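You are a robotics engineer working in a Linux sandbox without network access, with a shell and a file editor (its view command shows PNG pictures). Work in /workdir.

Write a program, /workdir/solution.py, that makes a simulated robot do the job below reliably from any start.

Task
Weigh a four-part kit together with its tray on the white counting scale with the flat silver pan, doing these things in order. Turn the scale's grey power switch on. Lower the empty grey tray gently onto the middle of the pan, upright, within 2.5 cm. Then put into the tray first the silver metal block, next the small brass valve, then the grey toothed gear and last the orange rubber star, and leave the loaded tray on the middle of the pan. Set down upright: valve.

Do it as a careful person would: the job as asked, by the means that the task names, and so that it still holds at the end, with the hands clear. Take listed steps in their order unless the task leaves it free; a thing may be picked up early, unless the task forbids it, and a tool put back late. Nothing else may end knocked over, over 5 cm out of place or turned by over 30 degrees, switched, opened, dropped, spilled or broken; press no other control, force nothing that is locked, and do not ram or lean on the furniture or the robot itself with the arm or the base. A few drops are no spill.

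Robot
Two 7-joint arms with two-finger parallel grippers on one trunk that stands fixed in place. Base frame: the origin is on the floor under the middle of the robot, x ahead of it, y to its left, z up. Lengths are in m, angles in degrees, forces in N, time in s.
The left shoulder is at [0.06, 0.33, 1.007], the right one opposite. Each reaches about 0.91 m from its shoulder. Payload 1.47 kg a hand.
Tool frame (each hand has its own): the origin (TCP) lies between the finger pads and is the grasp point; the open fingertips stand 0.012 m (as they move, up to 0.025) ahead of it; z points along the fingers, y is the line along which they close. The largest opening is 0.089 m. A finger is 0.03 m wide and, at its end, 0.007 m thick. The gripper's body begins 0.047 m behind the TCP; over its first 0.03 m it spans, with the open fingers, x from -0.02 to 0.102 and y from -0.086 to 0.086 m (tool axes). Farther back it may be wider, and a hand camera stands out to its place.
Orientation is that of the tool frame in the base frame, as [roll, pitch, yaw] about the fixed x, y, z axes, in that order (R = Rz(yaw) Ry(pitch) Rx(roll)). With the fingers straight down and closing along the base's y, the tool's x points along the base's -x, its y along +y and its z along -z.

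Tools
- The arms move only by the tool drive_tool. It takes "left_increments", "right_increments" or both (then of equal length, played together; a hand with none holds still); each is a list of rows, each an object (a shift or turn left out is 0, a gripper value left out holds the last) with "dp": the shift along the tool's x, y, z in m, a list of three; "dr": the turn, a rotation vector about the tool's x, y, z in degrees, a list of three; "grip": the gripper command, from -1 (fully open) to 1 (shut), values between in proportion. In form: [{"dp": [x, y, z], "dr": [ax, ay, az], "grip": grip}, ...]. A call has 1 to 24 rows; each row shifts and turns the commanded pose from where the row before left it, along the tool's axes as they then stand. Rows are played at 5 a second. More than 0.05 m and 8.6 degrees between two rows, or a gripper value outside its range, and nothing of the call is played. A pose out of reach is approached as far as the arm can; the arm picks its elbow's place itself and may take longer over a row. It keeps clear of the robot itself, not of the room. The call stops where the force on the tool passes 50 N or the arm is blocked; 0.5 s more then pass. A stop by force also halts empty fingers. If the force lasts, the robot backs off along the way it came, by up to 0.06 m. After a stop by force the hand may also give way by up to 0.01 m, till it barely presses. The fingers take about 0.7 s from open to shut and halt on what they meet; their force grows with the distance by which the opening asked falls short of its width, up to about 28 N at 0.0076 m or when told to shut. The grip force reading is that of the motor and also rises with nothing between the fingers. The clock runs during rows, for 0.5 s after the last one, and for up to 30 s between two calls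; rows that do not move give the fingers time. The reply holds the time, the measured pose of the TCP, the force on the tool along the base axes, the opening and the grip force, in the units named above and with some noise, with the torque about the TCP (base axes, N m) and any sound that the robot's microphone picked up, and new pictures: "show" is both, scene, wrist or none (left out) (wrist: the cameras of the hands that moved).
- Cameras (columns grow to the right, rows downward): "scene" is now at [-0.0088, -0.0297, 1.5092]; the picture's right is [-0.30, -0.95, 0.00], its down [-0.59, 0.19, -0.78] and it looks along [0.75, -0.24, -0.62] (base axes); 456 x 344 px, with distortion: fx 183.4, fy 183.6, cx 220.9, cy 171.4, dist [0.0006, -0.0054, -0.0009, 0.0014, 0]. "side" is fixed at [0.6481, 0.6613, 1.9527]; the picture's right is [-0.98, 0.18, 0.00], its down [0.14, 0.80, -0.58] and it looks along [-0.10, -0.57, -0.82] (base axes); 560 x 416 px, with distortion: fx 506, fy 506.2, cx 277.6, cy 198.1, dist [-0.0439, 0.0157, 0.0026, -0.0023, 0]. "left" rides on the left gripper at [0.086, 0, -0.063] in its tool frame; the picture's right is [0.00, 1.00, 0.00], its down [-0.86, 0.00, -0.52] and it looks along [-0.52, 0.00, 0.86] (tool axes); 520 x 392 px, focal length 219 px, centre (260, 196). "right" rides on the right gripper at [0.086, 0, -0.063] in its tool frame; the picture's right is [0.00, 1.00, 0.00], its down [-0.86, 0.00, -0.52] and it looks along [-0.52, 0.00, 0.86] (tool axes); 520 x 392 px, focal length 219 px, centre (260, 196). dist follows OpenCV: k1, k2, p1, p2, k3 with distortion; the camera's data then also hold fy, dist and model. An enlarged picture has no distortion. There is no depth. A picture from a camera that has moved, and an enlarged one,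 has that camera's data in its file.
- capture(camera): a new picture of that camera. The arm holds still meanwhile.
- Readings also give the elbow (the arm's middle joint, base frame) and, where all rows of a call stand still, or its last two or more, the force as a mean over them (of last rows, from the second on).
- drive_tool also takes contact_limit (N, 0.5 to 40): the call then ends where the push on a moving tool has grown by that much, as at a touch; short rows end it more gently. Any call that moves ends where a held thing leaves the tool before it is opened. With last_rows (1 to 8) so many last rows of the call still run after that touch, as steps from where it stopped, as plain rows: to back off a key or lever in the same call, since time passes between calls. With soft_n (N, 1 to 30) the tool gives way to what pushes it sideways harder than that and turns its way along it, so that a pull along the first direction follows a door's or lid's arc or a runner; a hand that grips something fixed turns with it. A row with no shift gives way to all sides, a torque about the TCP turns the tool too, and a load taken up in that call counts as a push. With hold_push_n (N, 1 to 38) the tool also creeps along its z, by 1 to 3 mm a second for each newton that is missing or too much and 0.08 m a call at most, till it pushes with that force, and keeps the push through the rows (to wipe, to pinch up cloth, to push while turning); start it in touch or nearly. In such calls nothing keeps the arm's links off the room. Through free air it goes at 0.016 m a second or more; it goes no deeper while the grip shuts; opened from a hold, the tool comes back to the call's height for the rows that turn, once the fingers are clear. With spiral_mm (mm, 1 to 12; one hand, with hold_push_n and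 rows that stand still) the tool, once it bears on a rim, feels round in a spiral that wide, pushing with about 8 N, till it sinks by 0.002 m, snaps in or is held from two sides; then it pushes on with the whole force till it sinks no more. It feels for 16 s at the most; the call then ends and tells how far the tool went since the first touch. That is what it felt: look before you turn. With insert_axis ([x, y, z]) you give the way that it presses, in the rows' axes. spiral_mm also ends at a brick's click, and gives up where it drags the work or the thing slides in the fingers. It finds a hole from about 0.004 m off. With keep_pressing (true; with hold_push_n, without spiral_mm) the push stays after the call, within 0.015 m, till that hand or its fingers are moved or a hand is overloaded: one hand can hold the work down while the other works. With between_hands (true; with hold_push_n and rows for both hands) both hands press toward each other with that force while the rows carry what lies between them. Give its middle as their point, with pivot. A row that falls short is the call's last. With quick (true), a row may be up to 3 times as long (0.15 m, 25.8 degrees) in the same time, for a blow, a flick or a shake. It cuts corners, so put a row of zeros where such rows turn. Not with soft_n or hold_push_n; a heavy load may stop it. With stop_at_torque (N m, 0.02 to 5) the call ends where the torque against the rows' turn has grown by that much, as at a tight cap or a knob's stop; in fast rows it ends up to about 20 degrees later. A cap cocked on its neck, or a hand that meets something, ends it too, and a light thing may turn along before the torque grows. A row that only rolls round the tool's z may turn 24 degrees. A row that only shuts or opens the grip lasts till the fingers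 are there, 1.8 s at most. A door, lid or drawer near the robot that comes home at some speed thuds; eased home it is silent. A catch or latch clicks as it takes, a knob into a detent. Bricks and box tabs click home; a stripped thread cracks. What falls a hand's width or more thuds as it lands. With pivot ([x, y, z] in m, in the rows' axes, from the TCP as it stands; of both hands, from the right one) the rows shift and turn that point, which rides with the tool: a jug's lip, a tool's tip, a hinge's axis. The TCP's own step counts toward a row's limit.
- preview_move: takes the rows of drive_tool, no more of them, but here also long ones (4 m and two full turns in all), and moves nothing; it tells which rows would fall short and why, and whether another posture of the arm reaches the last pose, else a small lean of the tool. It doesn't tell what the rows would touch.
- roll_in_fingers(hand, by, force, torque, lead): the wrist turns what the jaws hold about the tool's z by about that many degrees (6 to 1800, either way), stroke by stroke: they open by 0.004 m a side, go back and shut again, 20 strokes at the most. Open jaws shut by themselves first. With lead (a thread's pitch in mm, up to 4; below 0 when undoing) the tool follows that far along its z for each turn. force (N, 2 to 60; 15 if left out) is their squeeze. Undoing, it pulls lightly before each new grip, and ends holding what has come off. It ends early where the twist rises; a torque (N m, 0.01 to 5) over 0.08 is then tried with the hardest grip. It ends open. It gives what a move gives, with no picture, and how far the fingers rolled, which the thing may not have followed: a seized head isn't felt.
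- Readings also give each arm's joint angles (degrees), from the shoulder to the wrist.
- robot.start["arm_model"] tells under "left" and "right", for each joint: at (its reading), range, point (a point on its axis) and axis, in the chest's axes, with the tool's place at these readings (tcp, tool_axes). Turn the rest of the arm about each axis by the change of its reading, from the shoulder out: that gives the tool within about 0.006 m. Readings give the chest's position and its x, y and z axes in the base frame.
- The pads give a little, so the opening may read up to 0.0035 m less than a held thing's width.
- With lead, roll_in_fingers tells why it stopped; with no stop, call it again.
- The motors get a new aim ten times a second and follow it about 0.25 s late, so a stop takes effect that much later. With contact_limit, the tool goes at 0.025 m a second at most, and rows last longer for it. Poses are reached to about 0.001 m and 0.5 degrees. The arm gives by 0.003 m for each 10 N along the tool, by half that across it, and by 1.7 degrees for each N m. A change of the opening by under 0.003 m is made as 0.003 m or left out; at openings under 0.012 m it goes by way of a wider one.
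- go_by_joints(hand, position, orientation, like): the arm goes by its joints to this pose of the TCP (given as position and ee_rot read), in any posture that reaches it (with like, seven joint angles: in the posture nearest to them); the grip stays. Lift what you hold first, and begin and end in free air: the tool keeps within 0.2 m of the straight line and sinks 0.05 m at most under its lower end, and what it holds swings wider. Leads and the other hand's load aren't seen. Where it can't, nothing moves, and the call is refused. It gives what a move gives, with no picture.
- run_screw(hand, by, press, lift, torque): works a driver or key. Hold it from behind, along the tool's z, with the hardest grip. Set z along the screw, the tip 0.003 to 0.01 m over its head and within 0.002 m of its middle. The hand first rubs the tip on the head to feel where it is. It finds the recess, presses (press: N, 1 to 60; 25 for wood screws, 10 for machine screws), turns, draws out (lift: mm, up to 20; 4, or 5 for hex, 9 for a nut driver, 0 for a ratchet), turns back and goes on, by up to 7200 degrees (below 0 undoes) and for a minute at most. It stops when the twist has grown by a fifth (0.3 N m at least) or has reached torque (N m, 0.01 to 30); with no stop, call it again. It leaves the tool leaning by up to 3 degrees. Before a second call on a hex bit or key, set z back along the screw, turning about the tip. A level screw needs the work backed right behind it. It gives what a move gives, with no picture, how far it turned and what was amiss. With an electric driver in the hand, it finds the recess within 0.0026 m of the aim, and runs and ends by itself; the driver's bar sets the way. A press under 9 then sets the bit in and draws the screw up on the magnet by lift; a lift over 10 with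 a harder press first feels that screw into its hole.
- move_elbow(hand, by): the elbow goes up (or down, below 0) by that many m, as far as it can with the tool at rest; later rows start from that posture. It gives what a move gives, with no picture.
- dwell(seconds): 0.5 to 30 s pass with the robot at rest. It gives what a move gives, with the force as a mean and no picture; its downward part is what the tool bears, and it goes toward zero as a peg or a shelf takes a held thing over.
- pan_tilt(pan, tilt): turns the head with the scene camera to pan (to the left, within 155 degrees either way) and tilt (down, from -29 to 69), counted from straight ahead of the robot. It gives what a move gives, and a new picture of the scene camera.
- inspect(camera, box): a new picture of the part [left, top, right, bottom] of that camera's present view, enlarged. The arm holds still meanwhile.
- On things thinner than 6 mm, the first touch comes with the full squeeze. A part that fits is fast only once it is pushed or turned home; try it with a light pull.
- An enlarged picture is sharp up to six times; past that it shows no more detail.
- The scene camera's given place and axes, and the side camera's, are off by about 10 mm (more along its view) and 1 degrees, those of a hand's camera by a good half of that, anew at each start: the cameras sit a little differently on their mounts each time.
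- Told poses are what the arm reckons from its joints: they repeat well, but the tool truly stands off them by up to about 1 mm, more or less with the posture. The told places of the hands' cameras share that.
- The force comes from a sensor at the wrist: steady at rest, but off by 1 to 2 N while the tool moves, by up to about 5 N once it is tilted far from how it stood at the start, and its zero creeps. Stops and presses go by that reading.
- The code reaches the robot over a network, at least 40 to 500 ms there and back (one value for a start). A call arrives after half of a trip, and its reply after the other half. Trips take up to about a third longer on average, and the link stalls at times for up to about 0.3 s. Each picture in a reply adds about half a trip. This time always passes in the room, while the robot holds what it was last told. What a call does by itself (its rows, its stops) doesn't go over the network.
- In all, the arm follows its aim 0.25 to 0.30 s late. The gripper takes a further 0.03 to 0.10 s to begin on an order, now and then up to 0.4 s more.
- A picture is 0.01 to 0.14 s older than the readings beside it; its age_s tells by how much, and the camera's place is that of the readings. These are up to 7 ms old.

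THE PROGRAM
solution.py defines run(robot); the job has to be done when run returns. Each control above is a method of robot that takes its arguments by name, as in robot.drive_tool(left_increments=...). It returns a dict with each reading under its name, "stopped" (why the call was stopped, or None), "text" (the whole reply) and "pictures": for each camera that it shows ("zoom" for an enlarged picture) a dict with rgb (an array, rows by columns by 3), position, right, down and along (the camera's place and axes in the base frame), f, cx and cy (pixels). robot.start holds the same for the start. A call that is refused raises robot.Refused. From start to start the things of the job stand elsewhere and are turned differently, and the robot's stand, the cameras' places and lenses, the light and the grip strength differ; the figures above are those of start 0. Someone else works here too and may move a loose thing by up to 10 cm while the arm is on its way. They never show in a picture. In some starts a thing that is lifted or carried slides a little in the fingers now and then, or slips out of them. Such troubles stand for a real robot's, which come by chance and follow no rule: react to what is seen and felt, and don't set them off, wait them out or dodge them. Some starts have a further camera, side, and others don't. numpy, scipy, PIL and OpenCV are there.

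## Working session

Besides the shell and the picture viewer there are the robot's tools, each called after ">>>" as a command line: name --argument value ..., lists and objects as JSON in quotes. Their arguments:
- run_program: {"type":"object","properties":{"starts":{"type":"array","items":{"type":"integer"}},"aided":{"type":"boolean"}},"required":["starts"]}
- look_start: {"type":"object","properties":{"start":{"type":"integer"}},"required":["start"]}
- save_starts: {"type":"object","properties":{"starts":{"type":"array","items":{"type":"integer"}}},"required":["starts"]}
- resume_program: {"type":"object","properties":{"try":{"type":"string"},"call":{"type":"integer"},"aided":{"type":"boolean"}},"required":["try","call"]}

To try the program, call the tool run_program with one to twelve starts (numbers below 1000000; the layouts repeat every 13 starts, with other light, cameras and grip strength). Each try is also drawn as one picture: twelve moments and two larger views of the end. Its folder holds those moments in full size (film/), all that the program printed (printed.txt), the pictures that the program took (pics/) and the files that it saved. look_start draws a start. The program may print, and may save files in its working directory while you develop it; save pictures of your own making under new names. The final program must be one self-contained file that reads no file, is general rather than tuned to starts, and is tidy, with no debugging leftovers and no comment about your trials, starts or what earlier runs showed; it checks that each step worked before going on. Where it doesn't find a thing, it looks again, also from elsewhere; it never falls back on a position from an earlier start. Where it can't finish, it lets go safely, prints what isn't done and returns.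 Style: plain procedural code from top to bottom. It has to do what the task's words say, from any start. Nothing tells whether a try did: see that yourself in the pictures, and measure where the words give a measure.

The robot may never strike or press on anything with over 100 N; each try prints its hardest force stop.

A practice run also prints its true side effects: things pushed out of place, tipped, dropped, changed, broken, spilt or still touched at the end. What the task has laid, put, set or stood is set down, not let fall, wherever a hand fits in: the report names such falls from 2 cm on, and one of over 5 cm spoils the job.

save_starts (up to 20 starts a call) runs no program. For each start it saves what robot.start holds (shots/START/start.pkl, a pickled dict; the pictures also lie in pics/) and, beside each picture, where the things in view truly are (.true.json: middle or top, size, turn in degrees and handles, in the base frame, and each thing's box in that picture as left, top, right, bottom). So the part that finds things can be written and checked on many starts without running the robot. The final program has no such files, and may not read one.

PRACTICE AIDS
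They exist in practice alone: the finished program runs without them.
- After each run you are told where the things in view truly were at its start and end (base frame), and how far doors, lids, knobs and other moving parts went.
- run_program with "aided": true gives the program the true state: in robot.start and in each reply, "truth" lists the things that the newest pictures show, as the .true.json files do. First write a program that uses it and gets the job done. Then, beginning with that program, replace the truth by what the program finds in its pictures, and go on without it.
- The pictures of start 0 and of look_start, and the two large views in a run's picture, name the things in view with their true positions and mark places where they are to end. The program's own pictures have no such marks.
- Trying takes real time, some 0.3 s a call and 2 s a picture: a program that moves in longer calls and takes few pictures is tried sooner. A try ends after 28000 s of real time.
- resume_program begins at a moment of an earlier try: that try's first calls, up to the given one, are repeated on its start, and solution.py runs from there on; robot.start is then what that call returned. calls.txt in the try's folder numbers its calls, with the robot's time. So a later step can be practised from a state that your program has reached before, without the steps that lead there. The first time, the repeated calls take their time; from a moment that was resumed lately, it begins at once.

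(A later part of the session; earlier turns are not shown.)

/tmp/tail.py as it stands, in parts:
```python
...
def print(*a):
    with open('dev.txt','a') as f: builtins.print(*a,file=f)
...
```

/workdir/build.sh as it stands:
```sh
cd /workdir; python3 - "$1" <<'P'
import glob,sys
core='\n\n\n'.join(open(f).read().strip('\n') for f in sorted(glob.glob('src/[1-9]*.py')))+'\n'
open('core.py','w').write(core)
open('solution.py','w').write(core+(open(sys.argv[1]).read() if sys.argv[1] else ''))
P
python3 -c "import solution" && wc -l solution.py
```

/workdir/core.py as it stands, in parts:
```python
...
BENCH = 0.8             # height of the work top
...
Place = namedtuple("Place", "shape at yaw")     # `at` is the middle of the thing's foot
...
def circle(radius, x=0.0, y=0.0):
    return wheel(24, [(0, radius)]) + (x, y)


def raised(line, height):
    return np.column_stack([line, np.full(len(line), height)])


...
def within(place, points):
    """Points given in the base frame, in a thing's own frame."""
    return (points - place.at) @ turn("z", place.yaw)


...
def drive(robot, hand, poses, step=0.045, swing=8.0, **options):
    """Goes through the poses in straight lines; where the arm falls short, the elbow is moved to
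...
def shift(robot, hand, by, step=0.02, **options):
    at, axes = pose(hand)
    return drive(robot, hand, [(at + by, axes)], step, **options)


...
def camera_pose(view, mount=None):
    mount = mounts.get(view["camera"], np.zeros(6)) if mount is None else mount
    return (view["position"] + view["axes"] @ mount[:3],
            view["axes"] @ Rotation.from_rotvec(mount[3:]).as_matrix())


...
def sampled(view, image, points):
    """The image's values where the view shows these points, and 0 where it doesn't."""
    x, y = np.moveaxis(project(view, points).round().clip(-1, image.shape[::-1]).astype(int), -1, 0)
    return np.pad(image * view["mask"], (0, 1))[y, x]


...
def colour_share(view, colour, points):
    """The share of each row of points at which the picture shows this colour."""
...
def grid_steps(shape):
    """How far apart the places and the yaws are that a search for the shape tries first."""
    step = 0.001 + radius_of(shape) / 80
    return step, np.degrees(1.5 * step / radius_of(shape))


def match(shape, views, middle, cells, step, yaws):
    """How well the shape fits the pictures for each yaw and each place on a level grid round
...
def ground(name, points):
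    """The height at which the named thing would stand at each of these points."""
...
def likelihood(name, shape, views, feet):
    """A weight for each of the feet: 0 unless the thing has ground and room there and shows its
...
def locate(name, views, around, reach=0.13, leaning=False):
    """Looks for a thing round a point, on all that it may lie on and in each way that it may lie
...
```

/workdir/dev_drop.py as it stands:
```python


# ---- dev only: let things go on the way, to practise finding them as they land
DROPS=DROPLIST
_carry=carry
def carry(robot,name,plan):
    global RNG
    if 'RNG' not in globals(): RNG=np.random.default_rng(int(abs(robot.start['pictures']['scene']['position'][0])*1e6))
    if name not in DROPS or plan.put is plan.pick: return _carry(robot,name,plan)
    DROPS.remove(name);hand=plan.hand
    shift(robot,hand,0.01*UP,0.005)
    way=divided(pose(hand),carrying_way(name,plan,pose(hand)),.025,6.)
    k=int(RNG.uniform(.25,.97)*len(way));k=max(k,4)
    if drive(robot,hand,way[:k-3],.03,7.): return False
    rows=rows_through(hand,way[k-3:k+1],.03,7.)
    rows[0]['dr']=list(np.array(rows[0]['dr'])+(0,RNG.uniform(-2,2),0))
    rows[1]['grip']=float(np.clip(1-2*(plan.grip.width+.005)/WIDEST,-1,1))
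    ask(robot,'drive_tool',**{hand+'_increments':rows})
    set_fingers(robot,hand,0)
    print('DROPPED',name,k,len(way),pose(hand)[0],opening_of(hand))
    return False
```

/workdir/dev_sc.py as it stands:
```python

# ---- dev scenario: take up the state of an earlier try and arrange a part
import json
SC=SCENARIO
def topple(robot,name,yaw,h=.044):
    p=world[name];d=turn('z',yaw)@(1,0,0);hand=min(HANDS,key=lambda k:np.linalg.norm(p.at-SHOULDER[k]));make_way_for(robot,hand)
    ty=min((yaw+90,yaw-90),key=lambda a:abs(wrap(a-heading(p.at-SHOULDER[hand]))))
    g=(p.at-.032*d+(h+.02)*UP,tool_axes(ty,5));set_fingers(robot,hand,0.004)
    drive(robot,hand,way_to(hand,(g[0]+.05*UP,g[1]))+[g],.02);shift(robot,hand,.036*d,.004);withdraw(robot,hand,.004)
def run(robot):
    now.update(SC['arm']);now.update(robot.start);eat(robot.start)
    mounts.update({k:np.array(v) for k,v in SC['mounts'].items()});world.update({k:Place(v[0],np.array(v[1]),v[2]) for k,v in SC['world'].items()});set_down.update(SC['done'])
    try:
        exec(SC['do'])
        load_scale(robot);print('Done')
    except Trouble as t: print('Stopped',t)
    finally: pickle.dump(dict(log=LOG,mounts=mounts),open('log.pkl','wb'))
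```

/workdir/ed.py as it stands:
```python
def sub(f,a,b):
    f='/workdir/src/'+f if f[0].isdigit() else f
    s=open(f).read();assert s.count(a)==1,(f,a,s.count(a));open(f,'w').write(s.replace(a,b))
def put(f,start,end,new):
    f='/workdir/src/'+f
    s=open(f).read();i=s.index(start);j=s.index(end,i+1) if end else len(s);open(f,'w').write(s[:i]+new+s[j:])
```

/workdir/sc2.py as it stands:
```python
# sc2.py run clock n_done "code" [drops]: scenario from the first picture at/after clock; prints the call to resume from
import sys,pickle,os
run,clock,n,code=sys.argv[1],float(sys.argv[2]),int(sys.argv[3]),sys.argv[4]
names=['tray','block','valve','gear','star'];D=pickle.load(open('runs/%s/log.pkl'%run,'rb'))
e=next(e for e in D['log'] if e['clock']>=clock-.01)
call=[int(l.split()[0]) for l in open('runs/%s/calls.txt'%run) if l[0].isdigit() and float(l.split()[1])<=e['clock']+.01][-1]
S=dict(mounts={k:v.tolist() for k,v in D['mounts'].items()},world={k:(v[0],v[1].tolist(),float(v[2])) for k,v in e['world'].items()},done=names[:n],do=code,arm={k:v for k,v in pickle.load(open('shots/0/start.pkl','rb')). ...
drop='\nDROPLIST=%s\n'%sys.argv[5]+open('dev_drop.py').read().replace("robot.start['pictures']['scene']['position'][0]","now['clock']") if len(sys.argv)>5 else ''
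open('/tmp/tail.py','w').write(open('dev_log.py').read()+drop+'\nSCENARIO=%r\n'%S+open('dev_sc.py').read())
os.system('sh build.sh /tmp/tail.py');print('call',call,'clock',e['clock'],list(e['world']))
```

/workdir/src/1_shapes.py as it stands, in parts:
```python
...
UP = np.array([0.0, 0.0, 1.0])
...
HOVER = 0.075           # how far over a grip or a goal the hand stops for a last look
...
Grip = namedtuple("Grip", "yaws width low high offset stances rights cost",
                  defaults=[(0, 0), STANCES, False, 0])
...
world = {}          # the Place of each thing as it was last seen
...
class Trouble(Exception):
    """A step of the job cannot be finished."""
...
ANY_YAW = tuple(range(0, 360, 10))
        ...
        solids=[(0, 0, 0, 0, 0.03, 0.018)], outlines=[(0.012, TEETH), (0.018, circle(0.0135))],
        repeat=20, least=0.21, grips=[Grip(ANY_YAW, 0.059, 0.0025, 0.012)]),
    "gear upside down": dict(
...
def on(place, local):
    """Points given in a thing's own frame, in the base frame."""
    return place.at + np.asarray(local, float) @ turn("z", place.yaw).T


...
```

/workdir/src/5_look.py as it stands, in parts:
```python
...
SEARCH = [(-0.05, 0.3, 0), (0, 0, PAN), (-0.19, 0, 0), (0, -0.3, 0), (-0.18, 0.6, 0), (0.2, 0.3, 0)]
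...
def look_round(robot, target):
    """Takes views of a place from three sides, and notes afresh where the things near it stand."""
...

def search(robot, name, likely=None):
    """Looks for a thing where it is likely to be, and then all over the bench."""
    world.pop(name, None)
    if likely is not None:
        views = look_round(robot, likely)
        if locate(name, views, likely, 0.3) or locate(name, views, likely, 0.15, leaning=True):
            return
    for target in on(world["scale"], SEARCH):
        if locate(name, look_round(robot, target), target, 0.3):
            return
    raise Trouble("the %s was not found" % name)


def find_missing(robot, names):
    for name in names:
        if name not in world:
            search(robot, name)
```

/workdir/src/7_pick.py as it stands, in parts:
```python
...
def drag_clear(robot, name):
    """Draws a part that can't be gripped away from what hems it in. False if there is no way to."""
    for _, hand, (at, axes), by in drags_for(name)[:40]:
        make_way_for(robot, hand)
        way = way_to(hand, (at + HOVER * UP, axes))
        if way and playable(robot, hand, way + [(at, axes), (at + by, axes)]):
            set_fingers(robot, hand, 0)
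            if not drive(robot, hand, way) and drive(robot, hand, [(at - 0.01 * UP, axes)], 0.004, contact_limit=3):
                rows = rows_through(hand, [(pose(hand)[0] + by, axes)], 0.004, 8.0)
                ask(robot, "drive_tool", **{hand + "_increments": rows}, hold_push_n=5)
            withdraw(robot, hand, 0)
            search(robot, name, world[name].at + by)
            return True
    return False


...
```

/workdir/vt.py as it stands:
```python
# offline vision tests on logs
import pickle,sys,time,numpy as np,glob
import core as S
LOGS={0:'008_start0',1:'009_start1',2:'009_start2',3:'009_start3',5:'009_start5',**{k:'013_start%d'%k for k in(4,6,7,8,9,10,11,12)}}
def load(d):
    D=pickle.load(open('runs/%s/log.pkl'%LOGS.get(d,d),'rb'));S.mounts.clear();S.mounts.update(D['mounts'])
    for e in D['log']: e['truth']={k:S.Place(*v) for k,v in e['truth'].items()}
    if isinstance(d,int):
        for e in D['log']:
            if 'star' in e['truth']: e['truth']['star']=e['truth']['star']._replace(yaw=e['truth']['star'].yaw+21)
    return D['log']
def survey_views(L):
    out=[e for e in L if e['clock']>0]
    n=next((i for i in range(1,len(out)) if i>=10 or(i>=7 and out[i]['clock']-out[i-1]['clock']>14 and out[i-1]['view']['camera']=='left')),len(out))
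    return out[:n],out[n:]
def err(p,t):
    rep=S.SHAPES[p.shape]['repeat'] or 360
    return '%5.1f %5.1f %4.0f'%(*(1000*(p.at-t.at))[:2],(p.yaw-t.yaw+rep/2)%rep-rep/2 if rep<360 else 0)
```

```bash
cd /workdir && python3 - <<'E'
import pickle
for r in ('030_start109','025_start43','029_start117','020_start33'):
    D=pickle.load(open('runs/%s/log.pkl'%r,'rb'));print(r,[(e['clock'],list(e['world'])[2:]) for e in D['log'][-2:]])
E
tail -3 runs/030_start109/calls.txt; python3 sc2.py 030_start109 719 4 "search(robot,'star',on(world['scale'],(.071,.201,0)))"
```

```text
030_start109 [(707.9, ['tray', 'silencer', 'block', 'valve', 'gear']), (718.6, ['tray', 'silencer', 'block', 'valve', 'gear'])]
025_start43 [(497.8, ['tray', 'silencer', 'gear', 'block', 'valve']), (508.2, ['tray', 'silencer', 'gear', 'block', 'valve'])]
029_start117 [(527.1, ['tray', 'silencer', 'block', 'gear', 'star', 'valve']), (538.2, ['tray', 'silencer', 'block', 'gear', 'star', 'valve'])]
020_start33 [(511.7, ['tray', 'silencer', 'block', 'gear', 'star']), (521.7, ['tray', 'silencer', 'block', 'gear', 'star'])]
389 755.3 s drive_tool
390 758.5 s drive_tool
391 759.5 s move_elbowTraceback (most recent call last):
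  File "/workdir/sc2.py", line 5, in <module>
    e=next(e for e in D['log'] if e['clock']>=clock-.01)
StopIteration
```

```bash
cd /workdir && python3 sc2.py 030_start109 718.6 4 "search(robot,'star',on(world['scale'],(.071,.201,0)))"
```

```text
1474 solution.py
call 386 clock 718.6 ['scale', 'tester', 'tray', 'silencer', 'block', 'valve', 'gear']
```

>>> resume_program --try "030_start109" --call 386 --aided true

```text
start 109: the program ran to its end; ended at 848 s after 59 calls; force stops 0; side effects: none; picture: runs/031_start109/film.png
truly, at the start (base frame, m): counting scale power switch middle [0.526, 0.053, 0.843], turned to 0.0 degrees (shut 0.0, open 90.0); counting tray middle [0.742, -0.388, 0.82], turned -90.0 degrees; scale pan top [0.68, -0.05, 0.926], turned -90.0 degrees; valve block middle [0.524, 0.148, 0.822], turned -127.0 degrees; counting tray top [0.742, -0.388, 0.804], turned -90.0 degrees; poppet valve middle [0.61, 0.165, 0.82], turned -53.0 degrees; hardened pump gear middle [0.465, 0.355, 0.809], turned -14.0 degrees; coupling spider middle [0.719, 0.21, 0.807], turned -109.0 degrees; counting scale tare button middle [0.529, -0.045, 0.84], slid to -0.0 (shut 0.0, open 0.004); poppet stem middle [0.61, 0.165, 0.854], slid to -0.0 (shut 0.0, open 0.008); counting scale sample button middle [0.529, -0.105, 0.84], slid to -0.0 (shut 0.0, open 0.004); scale pan middle [0.68, -0.05, 0.921], slid to -0.0 (shut 0.0, open 0.005)
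truly, at the end (base frame, m): counting scale power switch middle [0.526, 0.054, 0.843], turned to 89.4 degrees (shut 0.0, open 90.0); counting tray middle [0.679, -0.05, 0.945], turned 0.0 degrees; scale pan top [0.68, -0.05, 0.925], turned -90.0 degrees; valve block middle [0.714, -0.083, 0.952], turned -91.0 degrees; counting tray top [0.679, -0.05, 0.929], turned 0.0 degrees; poppet valve middle [0.723, -0.003, 0.949], turned -6.0 degrees; hardened pump gear middle [0.65, -0.015, 0.938], turned 45.0 degrees; coupling spider middle [0.663, -0.019, 0.954], turned -125.0 degrees; length gauge probe middle [0.7, -0.77, 1.099], slid to 0.0 (shut 0.0, open 0.08)
truly, parts that move: counting scale power switch turns from 0 (shut) to 90 (open) degrees: 0 at the start, 0 to 89.4 on the way, 89.4 at the end; counting scale tare button slides from 0 (shut) to 4 (open) mm: -0 at the start, -0 to -0 on the way, -0 at the end; poppet stem slides from 0 (shut) to 8 (open) mm: -0 at the start, -0 to -0 on the way, -0 at the end; counting scale sample button slides from 0 (shut) to 4 (open) mm: -0 at the start, -0 to -0 on the way, -0 at the end; scale pan slides from 0 (shut) to 5 (open) mm: -0 at the start, -0 to 0.5 on the way, 0.5 at the end; coils drawer slides from 0 (shut) to 359 (open) mm: 0 at the start, 0 to 0 on the way, 0 at the end; length gauge probe slides from 0 (shut) to 80 (open) mm: 0 at the start, 0 to 0 on the way, 0 at the end; air decay tester test button slides from 0 (shut) to 4 (open) mm: -0 at the start, -0 to -0 on the way, -0 at the end
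```

```bash
cd /workdir && cat runs/031_start109/dev.txt; tail -30 runs/031_start109/joints.txt | cut -c1-170 | head -5
```

```text
   see 738.6 star 3 0.44 0.43 0.42 0.39 0.35 NOT FOUND 5s
   see 738.6 star 3 0.40 0.37 0.44 0.49 0.71 0.72 0.97 1.12 0.41 0.40 0.44 0.50 0.69 0.71 0.80 0.80 0.38 0.37 0.42 0.50 0.68 0.68 0.80 0.80 leaning star 7 227,282,-147/114 225s
738.6 star left cost 17.5 open 0.053 lean 32 twist 3 8 [-0.1   0.31  0.  ] 30.9s
   near 782.0 leaning star 7 -0.04 of 0.87 4mm
   grip False 0.0 16.7 put z 0.8367
the star could not be gripped where it was
   see 806.3 star 3 0.42 0.34 0.37 0.33 NOT FOUND 4s
   see 806.3 star 3 0.44 0.41 0.48 0.47 0.67 0.63 0.92 1.07 leaning star 7 272,273,-147/118 77s
star no plan
star no plan
   short l 11 (row 9: the arm is stretched; short by 0.019 m and
   short l 11 (row 9: the arm is stretched; short by 0.019 m and
   short l 11 (row 9: the arm is stretched; short by 0.023 m and
   short l 11 (row 9: the arm is stretched; short by 0.019 m and
   short l 11 (row 9: the arm is stretched; short by 0.023 m and
   short l 11 (row 9: the arm is stretched; short by 0.019 m and
   short l 10 (row 8: the arm is stretched; short by 0.029 m and
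   short l 11 (row 9: the arm is stretched; short by 0.036 m and
   short l 11 (row 9: the arm is stretched; short by 0.019 m and
   short l 11 (row 9: the arm is stretched; short by 0.019 m and
   short l 11 (row 9: the arm is stretched; short by 0.023 m and
   short l 11 (row 9: the arm is stretched; short by 0.023 m and
   short l 10 (row 8: the arm is stretched; short by 0.029 m and
   short l 11 (row 9: the arm is stretched; short by 0.019 m and
   short l 11 (row 9: the arm is stretched; short by 0.019 m and
Stopped no hand can take the star
721.5 l d [0.607 0.003 1.032] [-180    0 -147] [  11   41   38   54  -24   91 -106] [0.27 0.25 1.2 ] 0.0889 0.0 [0.4, -0.1, -0.6]
727.0 l d [0.688 0.156 1.022] [-180  -19  -22] [-2 21 21 88 -8 53 -2] [0.21 0.32 1.26] 0.0889 0.0 [0.0, 0.2, -0.2]
728.5 l d [0.693 0.165 1.   ] [-180  -20  -15] [ -1  21  18  92 -10  48   6] [0.21 0.32 1.26] 0.0889 0.0 [0.4, -0.3, -0.3]
729.9 l m [0.693 0.165 1.001] [-180  -20  -15] [ -1  21  18  92 -10  48   6] [0.21 0.32 1.26] 0.0889 0.0 [0.3, -0.2, -0.2]
732.5 l d [0.652 0.267 0.987] [180 -40 -34] [-23   6  27 120  43  26 -66] [0.14 0.34 1.29] 0.0889 0.0 [0.4, 0.0, -0.1]
```

View /workdir/runs/031_start109/film.png

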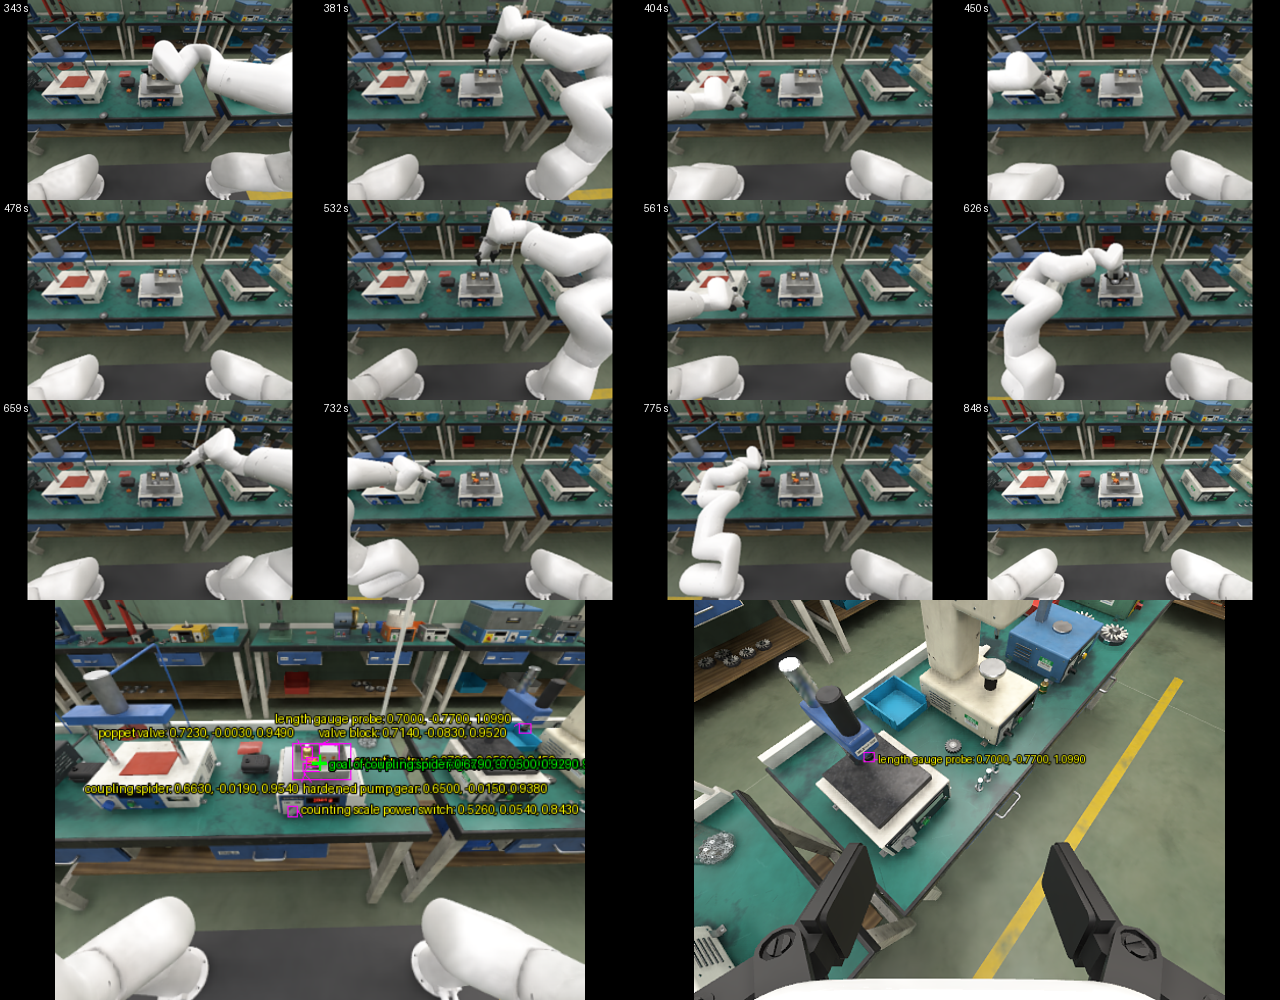

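```bash
cd /workdir && python3 - <<'E'
from ed import *
sub('1_shapes.py','''        repeat=20, least=0.21, grips=[Grip(ANY_YAW, 0.059, 0.0025, 0.012)]),''','''        deck=(0.02, 0.02, 0.018), repeat=20, least=0.21, grips=[Grip(ANY_YAW, 0.059, 0.0025, 0.012)]),''')
put('5_look.py','def search(','def find_missing','''def search(robot, name, likely=None):
    """Looks for a thing where it is likely to be, then all over the bench, and last for whether it
    leans on something at the likely place."""
    world.pop(name, None)
    for target in ([] if likely is None else [likely]) + list(on(world["scale"], SEARCH)):
        if locate(name, look_round(robot, target), target, 0.3):
            return
    if likely is None or not locate(name, look_round(robot, likely), likely, 0.15, leaning=True):
        raise Trouble("the %s was not found" % name)


''')
sub('7_pick.py','''            if not drive(robot, hand, way) and drive(robot, hand, [(at - 0.01 * UP, axes)], 0.004, contact_limit=3):
''','''            if not drive(robot, hand, way) and shift(robot, hand, -1.1 * HOVER * UP, 0.004, contact_limit=3):
''')
E
python3 sc2.py 031_start109 730 4 "search(robot,'star',on(world['scale'],(.071,.201,0)))"; head -3 runs/031_start109/calls.txt; grep -n "73[0-9]\.[0-9] s" runs/031_start109/calls.txt
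```

```text
1472 solution.py
call 394 clock 732.5 ['scale', 'tester', 'tray', 'silencer', 'block', 'valve', 'gear']
1 7.0 s drive_tool
2 10.9 s drive_tool
3 12.0 s move_elbow
393:393 730.1 s preview_move
394:394 732.5 s drive_tool
395:395 732.7 s capture
396:396 733.8 s move_elbow
397:397 734.1 s preview_move
398:398 737.2 s drive_tool
399:399 737.4 s capture
400:400 738.6 s move_elbow
```

>>> resume_program --try "031_start109" --call 394 --aided true

```text
start 109: the program ran to its end; ended at 864 s after 76 calls; force stops 0; side effects: none; picture: runs/032_start109/film.png
truly, at the start (base frame, m): counting scale power switch middle [0.526, 0.053, 0.843], turned to 0.0 degrees (shut 0.0, open 90.0); counting tray middle [0.742, -0.388, 0.82], turned -90.0 degrees; scale pan top [0.68, -0.05, 0.926], turned -90.0 degrees; valve block middle [0.524, 0.148, 0.822], turned -127.0 degrees; counting tray top [0.742, -0.388, 0.804], turned -90.0 degrees; poppet valve middle [0.61, 0.165, 0.82], turned -53.0 degrees; hardened pump gear middle [0.465, 0.355, 0.809], turned -14.0 degrees; coupling spider middle [0.719, 0.21, 0.807], turned -109.0 degrees; counting scale tare button middle [0.529, -0.045, 0.84], slid to -0.0 (shut 0.0, open 0.004); poppet stem middle [0.61, 0.165, 0.854], slid to -0.0 (shut 0.0, open 0.008); counting scale sample button middle [0.529, -0.105, 0.84], slid to -0.0 (shut 0.0, open 0.004); scale pan middle [0.68, -0.05, 0.921], slid to -0.0 (shut 0.0, open 0.005)
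truly, at the end (base frame, m): counting scale power switch middle [0.526, 0.054, 0.843], turned to 89.4 degrees (shut 0.0, open 90.0); counting tray middle [0.679, -0.05, 0.945], turned 0.0 degrees; scale pan top [0.68, -0.05, 0.925], turned -90.0 degrees; valve block middle [0.714, -0.083, 0.952], turned -91.0 degrees; counting tray top [0.679, -0.05, 0.929], turned 0.0 degrees; poppet valve middle [0.723, -0.003, 0.949], turned -6.0 degrees; hardened pump gear middle [0.65, -0.015, 0.938], turned 45.0 degrees; coupling spider middle [0.642, -0.094, 0.936], turned -134.0 degrees; scale pan middle [0.68, -0.05, 0.92], slid to 0.0005 (shut 0.0, open 0.005); poppet stem middle [0.723, -0.003, 0.983], slid to -0.0 (shut 0.0, open 0.008); counting scale sample button middle [0.529, -0.105, 0.84], slid to -0.0 (shut 0.0, open 0.004); counting scale tare button middle [0.529, -0.045, 0.84], slid to -0.0 (shut 0.0, open 0.004)
truly, parts that move: counting scale power switch turns from 0 (shut) to 90 (open) degrees: 0 at the start, 0 to 89.4 on the way, 89.4 at the end; counting scale tare button slides from 0 (shut) to 4 (open) mm: -0 at the start, -0 to -0 on the way, -0 at the end; poppet stem slides from 0 (shut) to 8 (open) mm: -0 at the start, -0 to -0 on the way, -0 at the end; counting scale sample button slides from 0 (shut) to 4 (open) mm: -0 at the start, -0 to -0 on the way, -0 at the end; scale pan slides from 0 (shut) to 5 (open) mm: -0 at the start, -0 to 0.5 on the way, 0.5 at the end; coils drawer slides from 0 (shut) to 359 (open) mm: 0 at the start, 0 to 0 on the way, 0 at the end; length gauge probe slides from 0 (shut) to 80 (open) mm: 0 at the start, 0 to 0 on the way, 0 at the end; air decay tester sealing pad slides from 0 (shut) to 80 (open) mm: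 0 at the start, 0 to 0 on the way, 0 at the end
```

```bash
cd /workdir && cat runs/032_start109/dev.txt | head -12; python3 sc2.py 029_start117 538.2 0 "drag_clear(robot,'valve');print(world['valve']);raise Trouble('end')"
```

```text
   see 746.7 star 3 0.46 0.44 0.47 0.37 0.39 0.35 NOT FOUND 7s
   see 777.2 star 3 0.45 0.38 0.35 0.36 0.35 0.34 NOT FOUND 7s
   see 808.6 tray 3 1.92  -1,-1,1/-0 1s
   see 808.6 block 3 2.04  -1,-1,1/0 1s
   see 808.6 valve 3 1.79  -1,-1,1/-0 0s
   see 808.6 gear 3 1.09 0.88 0.71 0.75 0.52 0.29 0.54 0.24  -1,-0,1/3 1s
   see 808.6 star 3 0.78 0.79 1.84  -1,-1,1/0 3s
808.6 star right cost 3.6 open 0.065 lean 16 twist -33 -32 [-0.037 -0.043  0.13 ] 7.6s
   see 823.2 star 1 2.22  -0,-1,1/0 0s
   near 829.5 star 1.42 of 1.00 0mm
   grip True 0.0392 19.5 put z 0.9595
   near 835.8 tray 1.17 of 0.72 3mm
1472 solution.py
call 260 clock 538.2 ['scale', 'tester', 'tray', 'silencer', 'block', 'gear', 'star', 'valve']
```

>>> resume_program --try "029_start117" --call 260 --aided true

```text
start 117: the program ran to its end; ended at 812 s after 83 calls; force stops 0; side effects: poppet tipped; poppet was dropped, not set down; poppet valve was let fall 5 cm into its place; picture: runs/033_start117/film.png
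truly, at the start (base frame, m): counting scale power switch middle [0.526, 0.003, 0.843], turned to 0.0 degrees (shut 0.0, open 90.0); counting tray middle [0.533, -0.415, 0.82], turned -90.0 degrees; scale pan top [0.68, -0.1, 0.926], turned -90.0 degrees; valve block middle [0.722, 0.265, 0.822], turned 153.0 degrees; counting tray top [0.533, -0.415, 0.804], turned -90.0 degrees; poppet valve middle [0.749, 0.143, 0.82], turned -168.0 degrees; hardened pump gear middle [0.621, 0.274, 0.809], turned 180.0 degrees; coupling spider middle [0.517, 0.237, 0.807], turned 91.0 degrees; counting scale tare button middle [0.529, -0.095, 0.84], slid to -0.0 (shut 0.0, open 0.004); counting scale sample button middle [0.529, -0.155, 0.84], slid to -0.0 (shut 0.0, open 0.004); scale pan middle [0.68, -0.1, 0.921], slid to -0.0 (shut 0.0, open 0.005)
truly, at the end (base frame, m): counting scale power switch middle [0.526, 0.003, 0.843], turned to 0.0 degrees (shut 0.0, open 90.0); counting tray middle [0.679, -0.099, 0.946], turned 1.0 degrees; scale pan top [0.68, -0.1, 0.926], turned -90.0 degrees; valve block middle [0.579, 0.19, 0.822], turned 150.0 degrees; counting tray top [0.679, -0.099, 0.93], turned 1.0 degrees; poppet valve middle [0.794, 0.089, 0.816], turned -127.0 degrees; hardened pump gear middle [0.621, 0.274, 0.809], turned 180.0 degrees; coupling spider middle [0.517, 0.237, 0.807], turned 91.0 degrees; scale pan middle [0.68, -0.1, 0.921], slid to 0.0001 (shut 0.0, open 0.005); counting scale sample button middle [0.529, -0.155, 0.84], slid to -0.0 (shut 0.0, open 0.004); counting scale tare button middle [0.529, -0.095, 0.84], slid to -0.0 (shut 0.0, open 0.004); length gauge power switch middle [0.566, -0.747, 0.843], turned to 0.0 degrees (shut 0.0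, open 90.0); nut measuring jug middle [1.0, -0.35, 0.872], turned 90.0 degrees; length gauge probe middle [0.7, -0.82, 1.099], slid to 0.0 (shut 0.0, open 0.08)
truly, parts that move: counting scale power switch turns from 0 (shut) to 90 (open) degrees: 0 at the start, 0 to 0 on the way, 0 at the end; counting scale tare button slides from 0 (shut) to 4 (open) mm: -0 at the start, -0 to -0 on the way, -0 at the end; counting scale sample button slides from 0 (shut) to 4 (open) mm: -0 at the start, -0 to -0 on the way, -0 at the end; scale pan slides from 0 (shut) to 5 (open) mm: -0 at the start, -0 to 0.2 on the way, 0.1 at the end; air decay tester sealing pad slides from 0 (shut) to 80 (open) mm: 0 at the start, 0 to 0 on the way, 0 at the end; length gauge probe slides from 0 (shut) to 80 (open) mm: 0 at the start, 0 to 0 on the way, 0 at the end; length gauge power switch turns from 0 (shut) to 90 (open) degrees: 0 at the start, 0 to 0 on the way, 0 at the end; poppet stem slides from 0 (shut) to 8 (open) mm: -0 at the start, -0 to -0 on the way, -0 at the end
```

```bash
cd /workdir && cat runs/033_start117/dev.txt | cut -c1-200; head -14 runs/033_start117/joints.txt | cut -c1-190
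```

```text
   stop 554.6 l  the force on the tool changed  [0.7832, 0.0959, 0.8598] [-0.6, 0.7, 0.8] 0.0
   see 592.2 valve 3 0.77 0.99 0.65 0.80 0.51 0.80 0.46 0.80 0.55 0.79 0.48 0.80 NOT FOUND 82s
   see 647.5 block 3 1.81  -1,-1,0/0 1s
   see 647.5 gear 3 2.41  -0,-1,0/3 0s
   see 647.5 star 3 2.45  -1,-1,0/-0 0s
   see 647.5 valve 3 0.56 0.80 0.55 0.80 0.56 0.80 0.55 0.80 0.62 0.79 0.54 0.76 NOT FOUND 88s
   see 703.3 tray 3 1.98  1,0,0/0 1s
   see 703.3 valve 3 0.62 0.79 0.69 0.79 0.58 0.80 0.59 0.80 NOT FOUND 55s
   see 757.0 valve 3 0.66 0.80 0.53 0.80 0.53 0.80 0.51 0.79 NOT FOUND 54s
   see 811.6 valve 3 0.51 1.00 0.47 0.80 0.53 0.79 fallen valve -102,-585,9/37 TILT 91 41s
Place(shape='fallen valve', at=array([ 0.69205177, -0.49644697,  0.8       ]), yaw=np.float64(270.2671911433764))
Stopped end
540.4 l d [0.52  0.199 1.027] [-180    0 -135] [ -27    0   43  107    0   73 -120] [0.11 0.32 1.3 ] 0.0 22.2 [-0.4, 0.5, -0.2]
545.6 l d [0.652 0.145 1.022] [174   6  -1] [ 0 38 26 56 -8 91 21] [0.28 0.31 1.21] 0.0 21.7 [-0.5, 0.5, -0.2]
550.2 l d [0.783 0.096 0.924] [170  10  90] [ 14  64   8  29  -1  74 108] [0.34 0.25 1.09] 0.0 21.4 [-0.8, 0.9, 0.3]
554.6 l d [0.783 0.096 0.86 ] [170  10  90] [ 13  61   8  45   0  62 107] [0.33 0.26 1.1 ] 0.0 21.6 [-0.6, 0.7, 0.8]
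559.0 l d [0.737 0.142 0.844] [170  10  90] [  8  45   8  77   2  47 103] [0.3  0.29 1.18] 0.0 22.1 [-0.7, 0.7, 0.1]
560.1 l d [0.737 0.142 0.844] [170  10  90] [  8  45   8  77   2  47 103] [0.3  0.29 1.18] 0.0 21.3 [-0.7, 0.6, 0.3]
562.1 l d [0.737 0.142 0.889] [170  10  90] [  8  42   8  74   2  52 103] [0.29 0.29 1.19] 0.0 21.8 [-0.7, 0.4, -0.2]
563.9 l d [0.737 0.142 1.02 ] [170  10  90] [  9  40   8  55   2  73 105] [0.28 0.29 1.2 ] 0.0 21.5 [-1.0, 0.8, 0.1]
565.7 l d [0.737 0.142 1.02 ] [170  10  90] [  9  40   8  55   2  72 105] [0.28 0.29 1.2 ] 0.0888 0.1 [-0.8, 0.7, 0.2]
566.8 l m [0.737 0.142 1.02 ] [170  10  90] [  9  40   8  55   2  72 105] [0.28 0.29 1.2 ] 0.0888 0.0 [-1.0, 0.6, 0.1]
568.0 l d [0.737 0.142 1.02 ] [170  10  90] [  9  40   8  55   2  72 105] [0.28 0.29 1.2 ] 0.0888 0.1 [-0.8, 0.7, 0.2]
573.1 l d [0.682 0.156 1.001] [180 -20 -16] [ -5  20  24  94 -11  48   6] [0.21 0.32 1.27] 0.0888 0.1 [-0.7, 0.7, 0.0]
574.6 l m [0.682 0.156 1.002] [180 -20 -16] [ -5  20  24  94 -11  48   6] [0.21 0.32 1.27] 0.0888 0.1 [-0.7, 0.5, -0.1]
579.7 l d [0.686 0.16  1.027] [-180    0  104] [ 14  41   3  49  -2  90 120] [0.28 0.27 1.2 ] 0.0888 0.1 [-0.6, 0.7, 0.0]
```

```bash
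cd /workdir && cat > t20.py <<'E'
from vt import *
import os
S_=[]
for r in sorted(glob.glob('runs/0[2-3]*')):
    r=r[5:]
    if not os.path.exists('runs/%s/log.pkl'%r): continue
    try:L=load(r)
    except Exception as e: continue
    # groups of three look_round views while valve is absent from world or askew
    G=[];cur=[]
    for e in L:
        if e['tool'] is None or 'valve' not in e['truth']: continue
        if cur and (e['clock']-cur[-1]['clock']>14 or len(cur)==3 or e['view']['camera']!=cur[-1]['view']['camera'] or (e['opening'] or 0)<.085): G.append(cur);cur=[]
        if (e['opening'] or 0)>.085: cur.append(e)
    G.append(cur)
    n=0
    for g in G:
        if len(g)==3 and g[-1].get('tilt',{}).get('valve',0)>20 and 'scale' in g[-1]['world']:
            S_.append((r,g[0]['clock'],g[-1]['clock']));n+=1
    if n: print(r,n)
pickle.dump(S_,open('fv.pkl','wb'));print(len(S_))
E
python3 t20.py
```

```text
020_start26 7
020_start31 9
020_start33 7
021_start31 1
025_start45 24
027_start103 1
028_start111 1
029_start117 2
029_start118 7
029_start119 12
029_start120 1
029_start121 3
029_start122 4
029_start123 7
029_start125 4
029_start126 11
029_start127 5
033_start117 5
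111
```

```bash
cd /workdir && cat > t21.py <<'E'
from vt import *
from core import *
import core
cv2.setNumThreads(1)
S_=pickle.load(open('fv.pkl','rb'));k=int(sys.argv[1]);out=[];last=None
for r,t0,t1 in S_[k::2]:
    if r!=last: L=load(r);last=r
    E=[e for e in L if t0-.01<=e['clock']<=t1+.01 and e['tool'] is not None]
    world.clear();world.update({n:Place(*v) for n,v in E[-1]['world'].items()});world.pop('valve',None)
    views=[e['view'] for e in E];T=E[-1]['truth']['valve'];tilt=E[-1]['tilt']['valve']
    v=views[0];p,a=camera_pose(v);g=a@np.array([0,-.15,1]);around=p+g*(.8-p[2])/g[2]
    shape='fallen valve';step,swing=grid_steps(shape);yaws=np.arange(0,360,swing);cells=round(.28/step)
    tl=ground('valve',T.at[None])[0]
    for level in {BENCH,tl}:
        mid=np.r_[around[:2],level];sc=match(shape,views,mid,cells,step,yaws);m=sc.max(0)
        pk=(m==cv2.dilate(m,np.ones((21,21))))&(m>.7)
        for y,x in zip(*np.nonzero(pk)):
            f=mid+step*np.array([x-cells,y-cells,0]);lk=likelihood('valve',shape,views,f[None])[0]
            d=np.linalg.norm((f-T.at)[:2])
            if not lk and d>.015: continue
            pts=f[None,None]+raised(circle(.011)[::3],.02)
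            out.append(dict(r=r,t=t0,t1=t1,level=level,tl=tl,s=m[y,x],d=d,lk=lk,tilt=tilt,f=f,yaw=yaws[sc[:,y,x].argmax()],uv=within(world['scale'],f),share=[colour_share(v,'brass',pts)[0] for v in views],vis=[sampled(v,v['mask'],pts).mean() for v in views]))
    out.append(dict(r=r,t=t0,t1=t1,truth=T.at,tilt=tilt,uv=within(world['scale'],T.at),vis=[sampled(v,v['mask'],T.at[None]+.015*UP).mean() for v in views],far=np.linalg.norm((T.at-around)[:2])))
    pickle.dump(out,open('fv%d.pkl'%k,'wb'))
E
(timeout 560 python3 t21.py 0 & timeout 560 python3 t21.py 1; wait) 2>&1 | tail; python3 -c "
import pickle
for k in (0,1): o=pickle.load(open('/workdir/fv%d.pkl'%k,'rb'));print(sum('truth' in e for e in o),len(o))"
```

```text
40 188
41 160
```

```bash
cd /workdir && cat > t22.py <<'E'
import pickle,numpy as np,itertools
np.set_printoptions(precision=2,suppress=True,linewidth=200)
o=[e for k in(0,1) for e in pickle.load(open('fv%d.pkl'%k,'rb'))]
o.sort(key=lambda e:(e['r'],e['t']))
for (r,t),g in itertools.groupby(o,lambda e:(e['r'],e['t'])):
    g=list(g);T=[e for e in g if 'truth' in e][0];C=[e for e in g if 's' in e]
    tr=[e for e in C if e['d']<.02 and e['level']==e['tl']];fa=sorted([e for e in C if e['d']>.04],key=lambda e:-e['s'])[:1]
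    if T['far']>.3 and not(fa and fa[0]['s']>.85): continue
    s='%s %d tilt %d uv %s far %.2f vis %s'%(r[:3]+r[9:],t,T['tilt'],T['uv'],T['far'],np.array(T['vis']).astype(int))
    if tr: e=max(tr,key=lambda e:e['s']);s+=' TRUE %.2f lk%d %s'%(e['s'],e['lk'],np.array(e['share']))
    for e in fa: s+='  | false %.2f %s %s'%(e['s'],e['uv'],np.array(e['share']))
    print(s)
E
python3 t22.py
```

```text
02026 401 tilt 91 uv [ 0.13  0.19 -0.01] far 0.09 vis [1 1 1] TRUE 1.39 lk1 [1. 1. 1.]
02026 444 tilt 91 uv [ 0.13  0.19 -0.01] far 0.23 vis [0 0 1]
02026 500 tilt 91 uv [ 0.13  0.19 -0.01] far 0.25 vis [1 1 1] TRUE 0.73 lk1 [0.12 0.38 0.  ]
02026 585 tilt 91 uv [ 0.13  0.19 -0.01] far 0.51 vis [0 0 1]  | false 0.90 [ 0.02 -0.43  0.  ] [1.   0.   0.62]
02026 676 tilt 91 uv [ 0.13  0.19 -0.01] far 0.15 vis [1 0 1] TRUE 1.15 lk1 [0.62 0.   1.  ]
02031 280 tilt 91 uv [-0.05  0.24 -0.01] far 0.14 vis [1 1 1] TRUE 1.26 lk1 [1.   1.   0.88]
02031 379 tilt 91 uv [-0.05  0.24 -0.01] far 0.25 vis [1 1 1] TRUE 1.14 lk1 [1.   0.88 0.38]
02031 424 tilt 91 uv [-0.05  0.24 -0.01] far 0.04 vis [1 1 1] TRUE 1.22 lk1 [0.88 0.88 0.88]
02031 478 tilt 91 uv [-0.05  0.24 -0.01] far 0.07 vis [1 1 1] TRUE 1.35 lk1 [1.   0.88 0.88]
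02031 537 tilt 91 uv [-0.05  0.24 -0.01] far 0.25 vis [1 1 1] TRUE 1.11 lk1 [1.   0.88 0.38]
02031 578 tilt 91 uv [-0.05  0.24 -0.01] far 0.29 vis [0 1 0]  | false 0.75 [-0.29 -0.14  0.  ] [0.5 0.  0. ]
02031 629 tilt 91 uv [-0.05  0.24 -0.01] far 0.55 vis [0 0 0]  | false 0.94 [-0.   -0.44  0.  ] [1.   0.   0.62]
02031 725 tilt 91 uv [-0.05  0.24 -0.01] far 0.29 vis [0 1 1] TRUE 0.84 lk1 [0.  1.  0.5]
02033 244 tilt 48 uv [-0.17  0.07 -0.  ] far 0.07 vis [1 1 1] TRUE 0.84 lk1 [0.62 1.   0.75]
02033 294 tilt 48 uv [-0.17  0.07 -0.  ] far 0.26 vis [1 1 0] TRUE 0.70 lk0 [0.12 0.12 0.  ]
02033 348 tilt 48 uv [-0.17  0.07 -0.  ] far 0.17 vis [1 1 1] TRUE 0.78 lk1 [0.   1.   0.62]
02033 391 tilt 48 uv [-0.17  0.07 -0.  ] far 0.10 vis [1 1 1] TRUE 0.96 lk1 [0.38 0.38 1.  ]  | false 0.81 [-0.23 -0.27  0.  ] [0.38 0.   0.  ]
02033 426 tilt 48 uv [-0.17  0.07 -0.  ] far 0.39 vis [0 0 1]  | false 0.97 [-0.02 -0.42  0.  ] [0.62 0.   1.  ]
02131 444 tilt 91 uv [-0.05  0.24 -0.01] far 0.02 vis [1 1 1] TRUE 1.18 lk1 [1.   1.   0.88]
02545 475 tilt 91 uv [-0.17  0.25 -0.01] far 0.08 vis [1 1 1] TRUE 1.51 lk1 [1.   0.88 1.  ]
02545 556 tilt 91 uv [-0.17  0.12 -0.8 ] far 0.11 vis [1 1 1]  | false 0.71 [-0.28  0.18  0.  ] [0.   0.12 0.5 ]
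02545 613 tilt 91 uv [-0.17  0.12 -0.8 ] far 0.20 vis [1 1 1]
02545 670 tilt 91 uv [-0.17  0.12 -0.8 ] far 0.20 vis [1 1 1]
02545 730 tilt 91 uv [-0.17  0.12 -0.8 ] far 0.15 vis [1 1 1]  | false 0.84 [-0.26  0.1   0.  ] [0.5 0.  0. ]
02545 787 tilt 91 uv [-0.17  0.12 -0.8 ] far 0.45 vis [1 0 1]  | false 0.93 [ 0.01 -0.41  0.  ] [1.   0.   0.62]
02545 952 tilt 91 uv [-0.17  0.12 -0.8 ] far 0.50 vis [1 0 1]  | false 0.89 [-0.1  -0.42  0.  ] [0. 1. 0.]
02545 1036 tilt 91 uv [-0.17  0.12 -0.8 ] far 0.54 vis [1 0 1]  | false 0.86 [-0.07 -0.42  0.  ] [0. 1. 0.]
02545 1200 tilt 91 uv [-0.17  0.12 -0.8 ] far 0.50 vis [1 0 1]  | false 0.92 [-0.07 -0.46  0.  ] [0.38 0.38 0.38]
02545 1280 tilt 91 uv [-0.17  0.12 -0.8 ] far 0.55 vis [1 0 1]  | false 0.86 [-0.03 -0.41  0.  ] [0. 1. 0.]
02545 1363 tilt 91 uv [-0.17  0.12 -0.8 ] far 0.59 vis [1 0 1]  | false 0.89 [ 0.07 -0.46  0.  ] [0.38 0.38 0.  ]
02545 1507 tilt 91 uv [-0.17  0.12 -0.8 ] far 0.20 vis [1 1 1]
02545 1563 tilt 91 uv [-0.17  0.12 -0.8 ] far 0.20 vis [1 1 1]
02545 1622 tilt 91 uv [-0.17  0.12 -0.8 ] far 0.15 vis [1 1 1]  | false 0.82 [-0.23  0.11  0.  ] [0.38 0.   0.  ]
02545 1680 tilt 91 uv [-0.17  0.12 -0.8 ] far 0.45 vis [1 0 1]  | false 0.96 [ 0.01 -0.41  0.  ] [1.   0.   0.62]
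02545 1845 tilt 91 uv [-0.17  0.12 -0.8 ] far 0.50 vis [1 0 1]  | false 0.87 [-0.09 -0.46  0.  ] [0.38 0.38 0.38]
02545 1929 tilt 91 uv [-0.17  0.12 -0.8 ] far 0.54 vis [1 0 1]  | false 0.87 [-0.14 -0.44  0.  ] [0. 1. 0.]
02545 2014 tilt 91 uv [-0.17  0.12 -0.8 ] far 0.55 vis [1 0 1]  | false 1.01 [-0.05 -0.41  0.  ] [0. 1. 0.]
027103 436 tilt 91 uv [0.03 0.34 0.  ] far 0.02 vis [1 1 1] TRUE 1.31 lk1 [1.   1.   0.88]
028111 420 tilt 84 uv [-0.11  0.36 -0.01] far 0.04 vis [1 1 1] TRUE 1.41 lk1 [0.88 0.88 1.  ]  | false 0.74 [-0.24  0.15  0.  ] [0.62 0.5  0.  ]
029117 414 tilt 91 uv [ 0.11  0.19 -0.01] far 0.09 vis [1 1 1] TRUE 1.04 lk1 [1.   0.88 1.  ]
029117 520 tilt 91 uv [ 0.11  0.19 -0.01] far 0.25 vis [0 0 1]
029118 592 tilt 91 uv [-0.78  0.45 -0.8 ] far 1.06 vis [0 0 1]  | false 0.88 [-0.02 -0.47  0.  ] [0.   0.   0.62]
029119 250 tilt 91 uv [-0.01  0.19  0.  ] far 0.14 vis [1 1 1] TRUE 1.13 lk1 [1. 1. 1.]
029119 780 tilt 91 uv [-0.06  0.24 -0.01] far 0.12 vis [1 1 1] TRUE 1.61 lk1 [0.75 0.75 1.  ]  | false 0.79 [-0.25  0.32  0.  ] [0.   0.62 0.  ]
029119 866 tilt 91 uv [-0.09  0.22 -0.01] far 0.02 vis [1 1 1] TRUE 1.10 lk1 [1.   0.88 1.  ]
029119 979 tilt 92 uv [-0.39  0.26 -0.75] far 0.27 vis [1 1 1]  | false 0.89 [-0.25  0.3   0.  ] [0.   0.38 0.  ]
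029119 1104 tilt 92 uv [-0.39  0.26 -0.75] far 0.28 vis [1 1 1]  | false 0.86 [-0.25  0.26  0.  ] [0.   0.38 0.  ]
029119 1168 tilt 92 uv [-0.39  0.26 -0.75] far 0.14 vis [1 1 1]  | false 0.76 [-0.36  0.44  0.  ] [0.38 0.   0.75]
029119 1412 tilt 92 uv [-0.39  0.26 -0.75] far 0.67 vis [1 0 1]  | false 0.86 [ 0.02 -0.43  0.  ] [1. 0. 1.]
029120 217 tilt 91 uv [-0.07  0.34 -0.01] far 0.23 vis [1 1 1] TRUE 1.24 lk1 [0.88 1.   1.  ]
029121 742 tilt 91 uv [-0.01  0.41  0.  ] far 0.07 vis [1 1 1] TRUE 1.33 lk1 [1.   0.88 0.88]
029121 814 tilt 92 uv [-0.1   0.31 -0.  ] far 0.01 vis [1 1 1] TRUE 1.39 lk1 [1. 1. 1.]
029121 889 tilt 91 uv [-0.21  0.31  0.  ] far 0.07 vis [1 1 1] TRUE 1.41 lk1 [1.   0.75 1.  ]
029122 245 tilt 91 uv [0.01 0.02 0.13] far 0.06 vis [1 1 1] TRUE 1.52 lk1 [0.88 0.5  0.75]
029122 529 tilt 91 uv [0.03 0.01 0.12] far 0.07 vis [1 1 1] TRUE 1.28 lk1 [1.   0.75 0.88]
029122 617 tilt 91 uv [-0.16  0.31 -0.01] far 0.01 vis [1 1 1] TRUE 1.39 lk1 [0.88 1.   0.88]
029122 895 tilt 91 uv [-0.02  0.04  0.12] far 0.05 vis [1 1 1] TRUE 1.41 lk1 [1.   0.62 1.  ]
```

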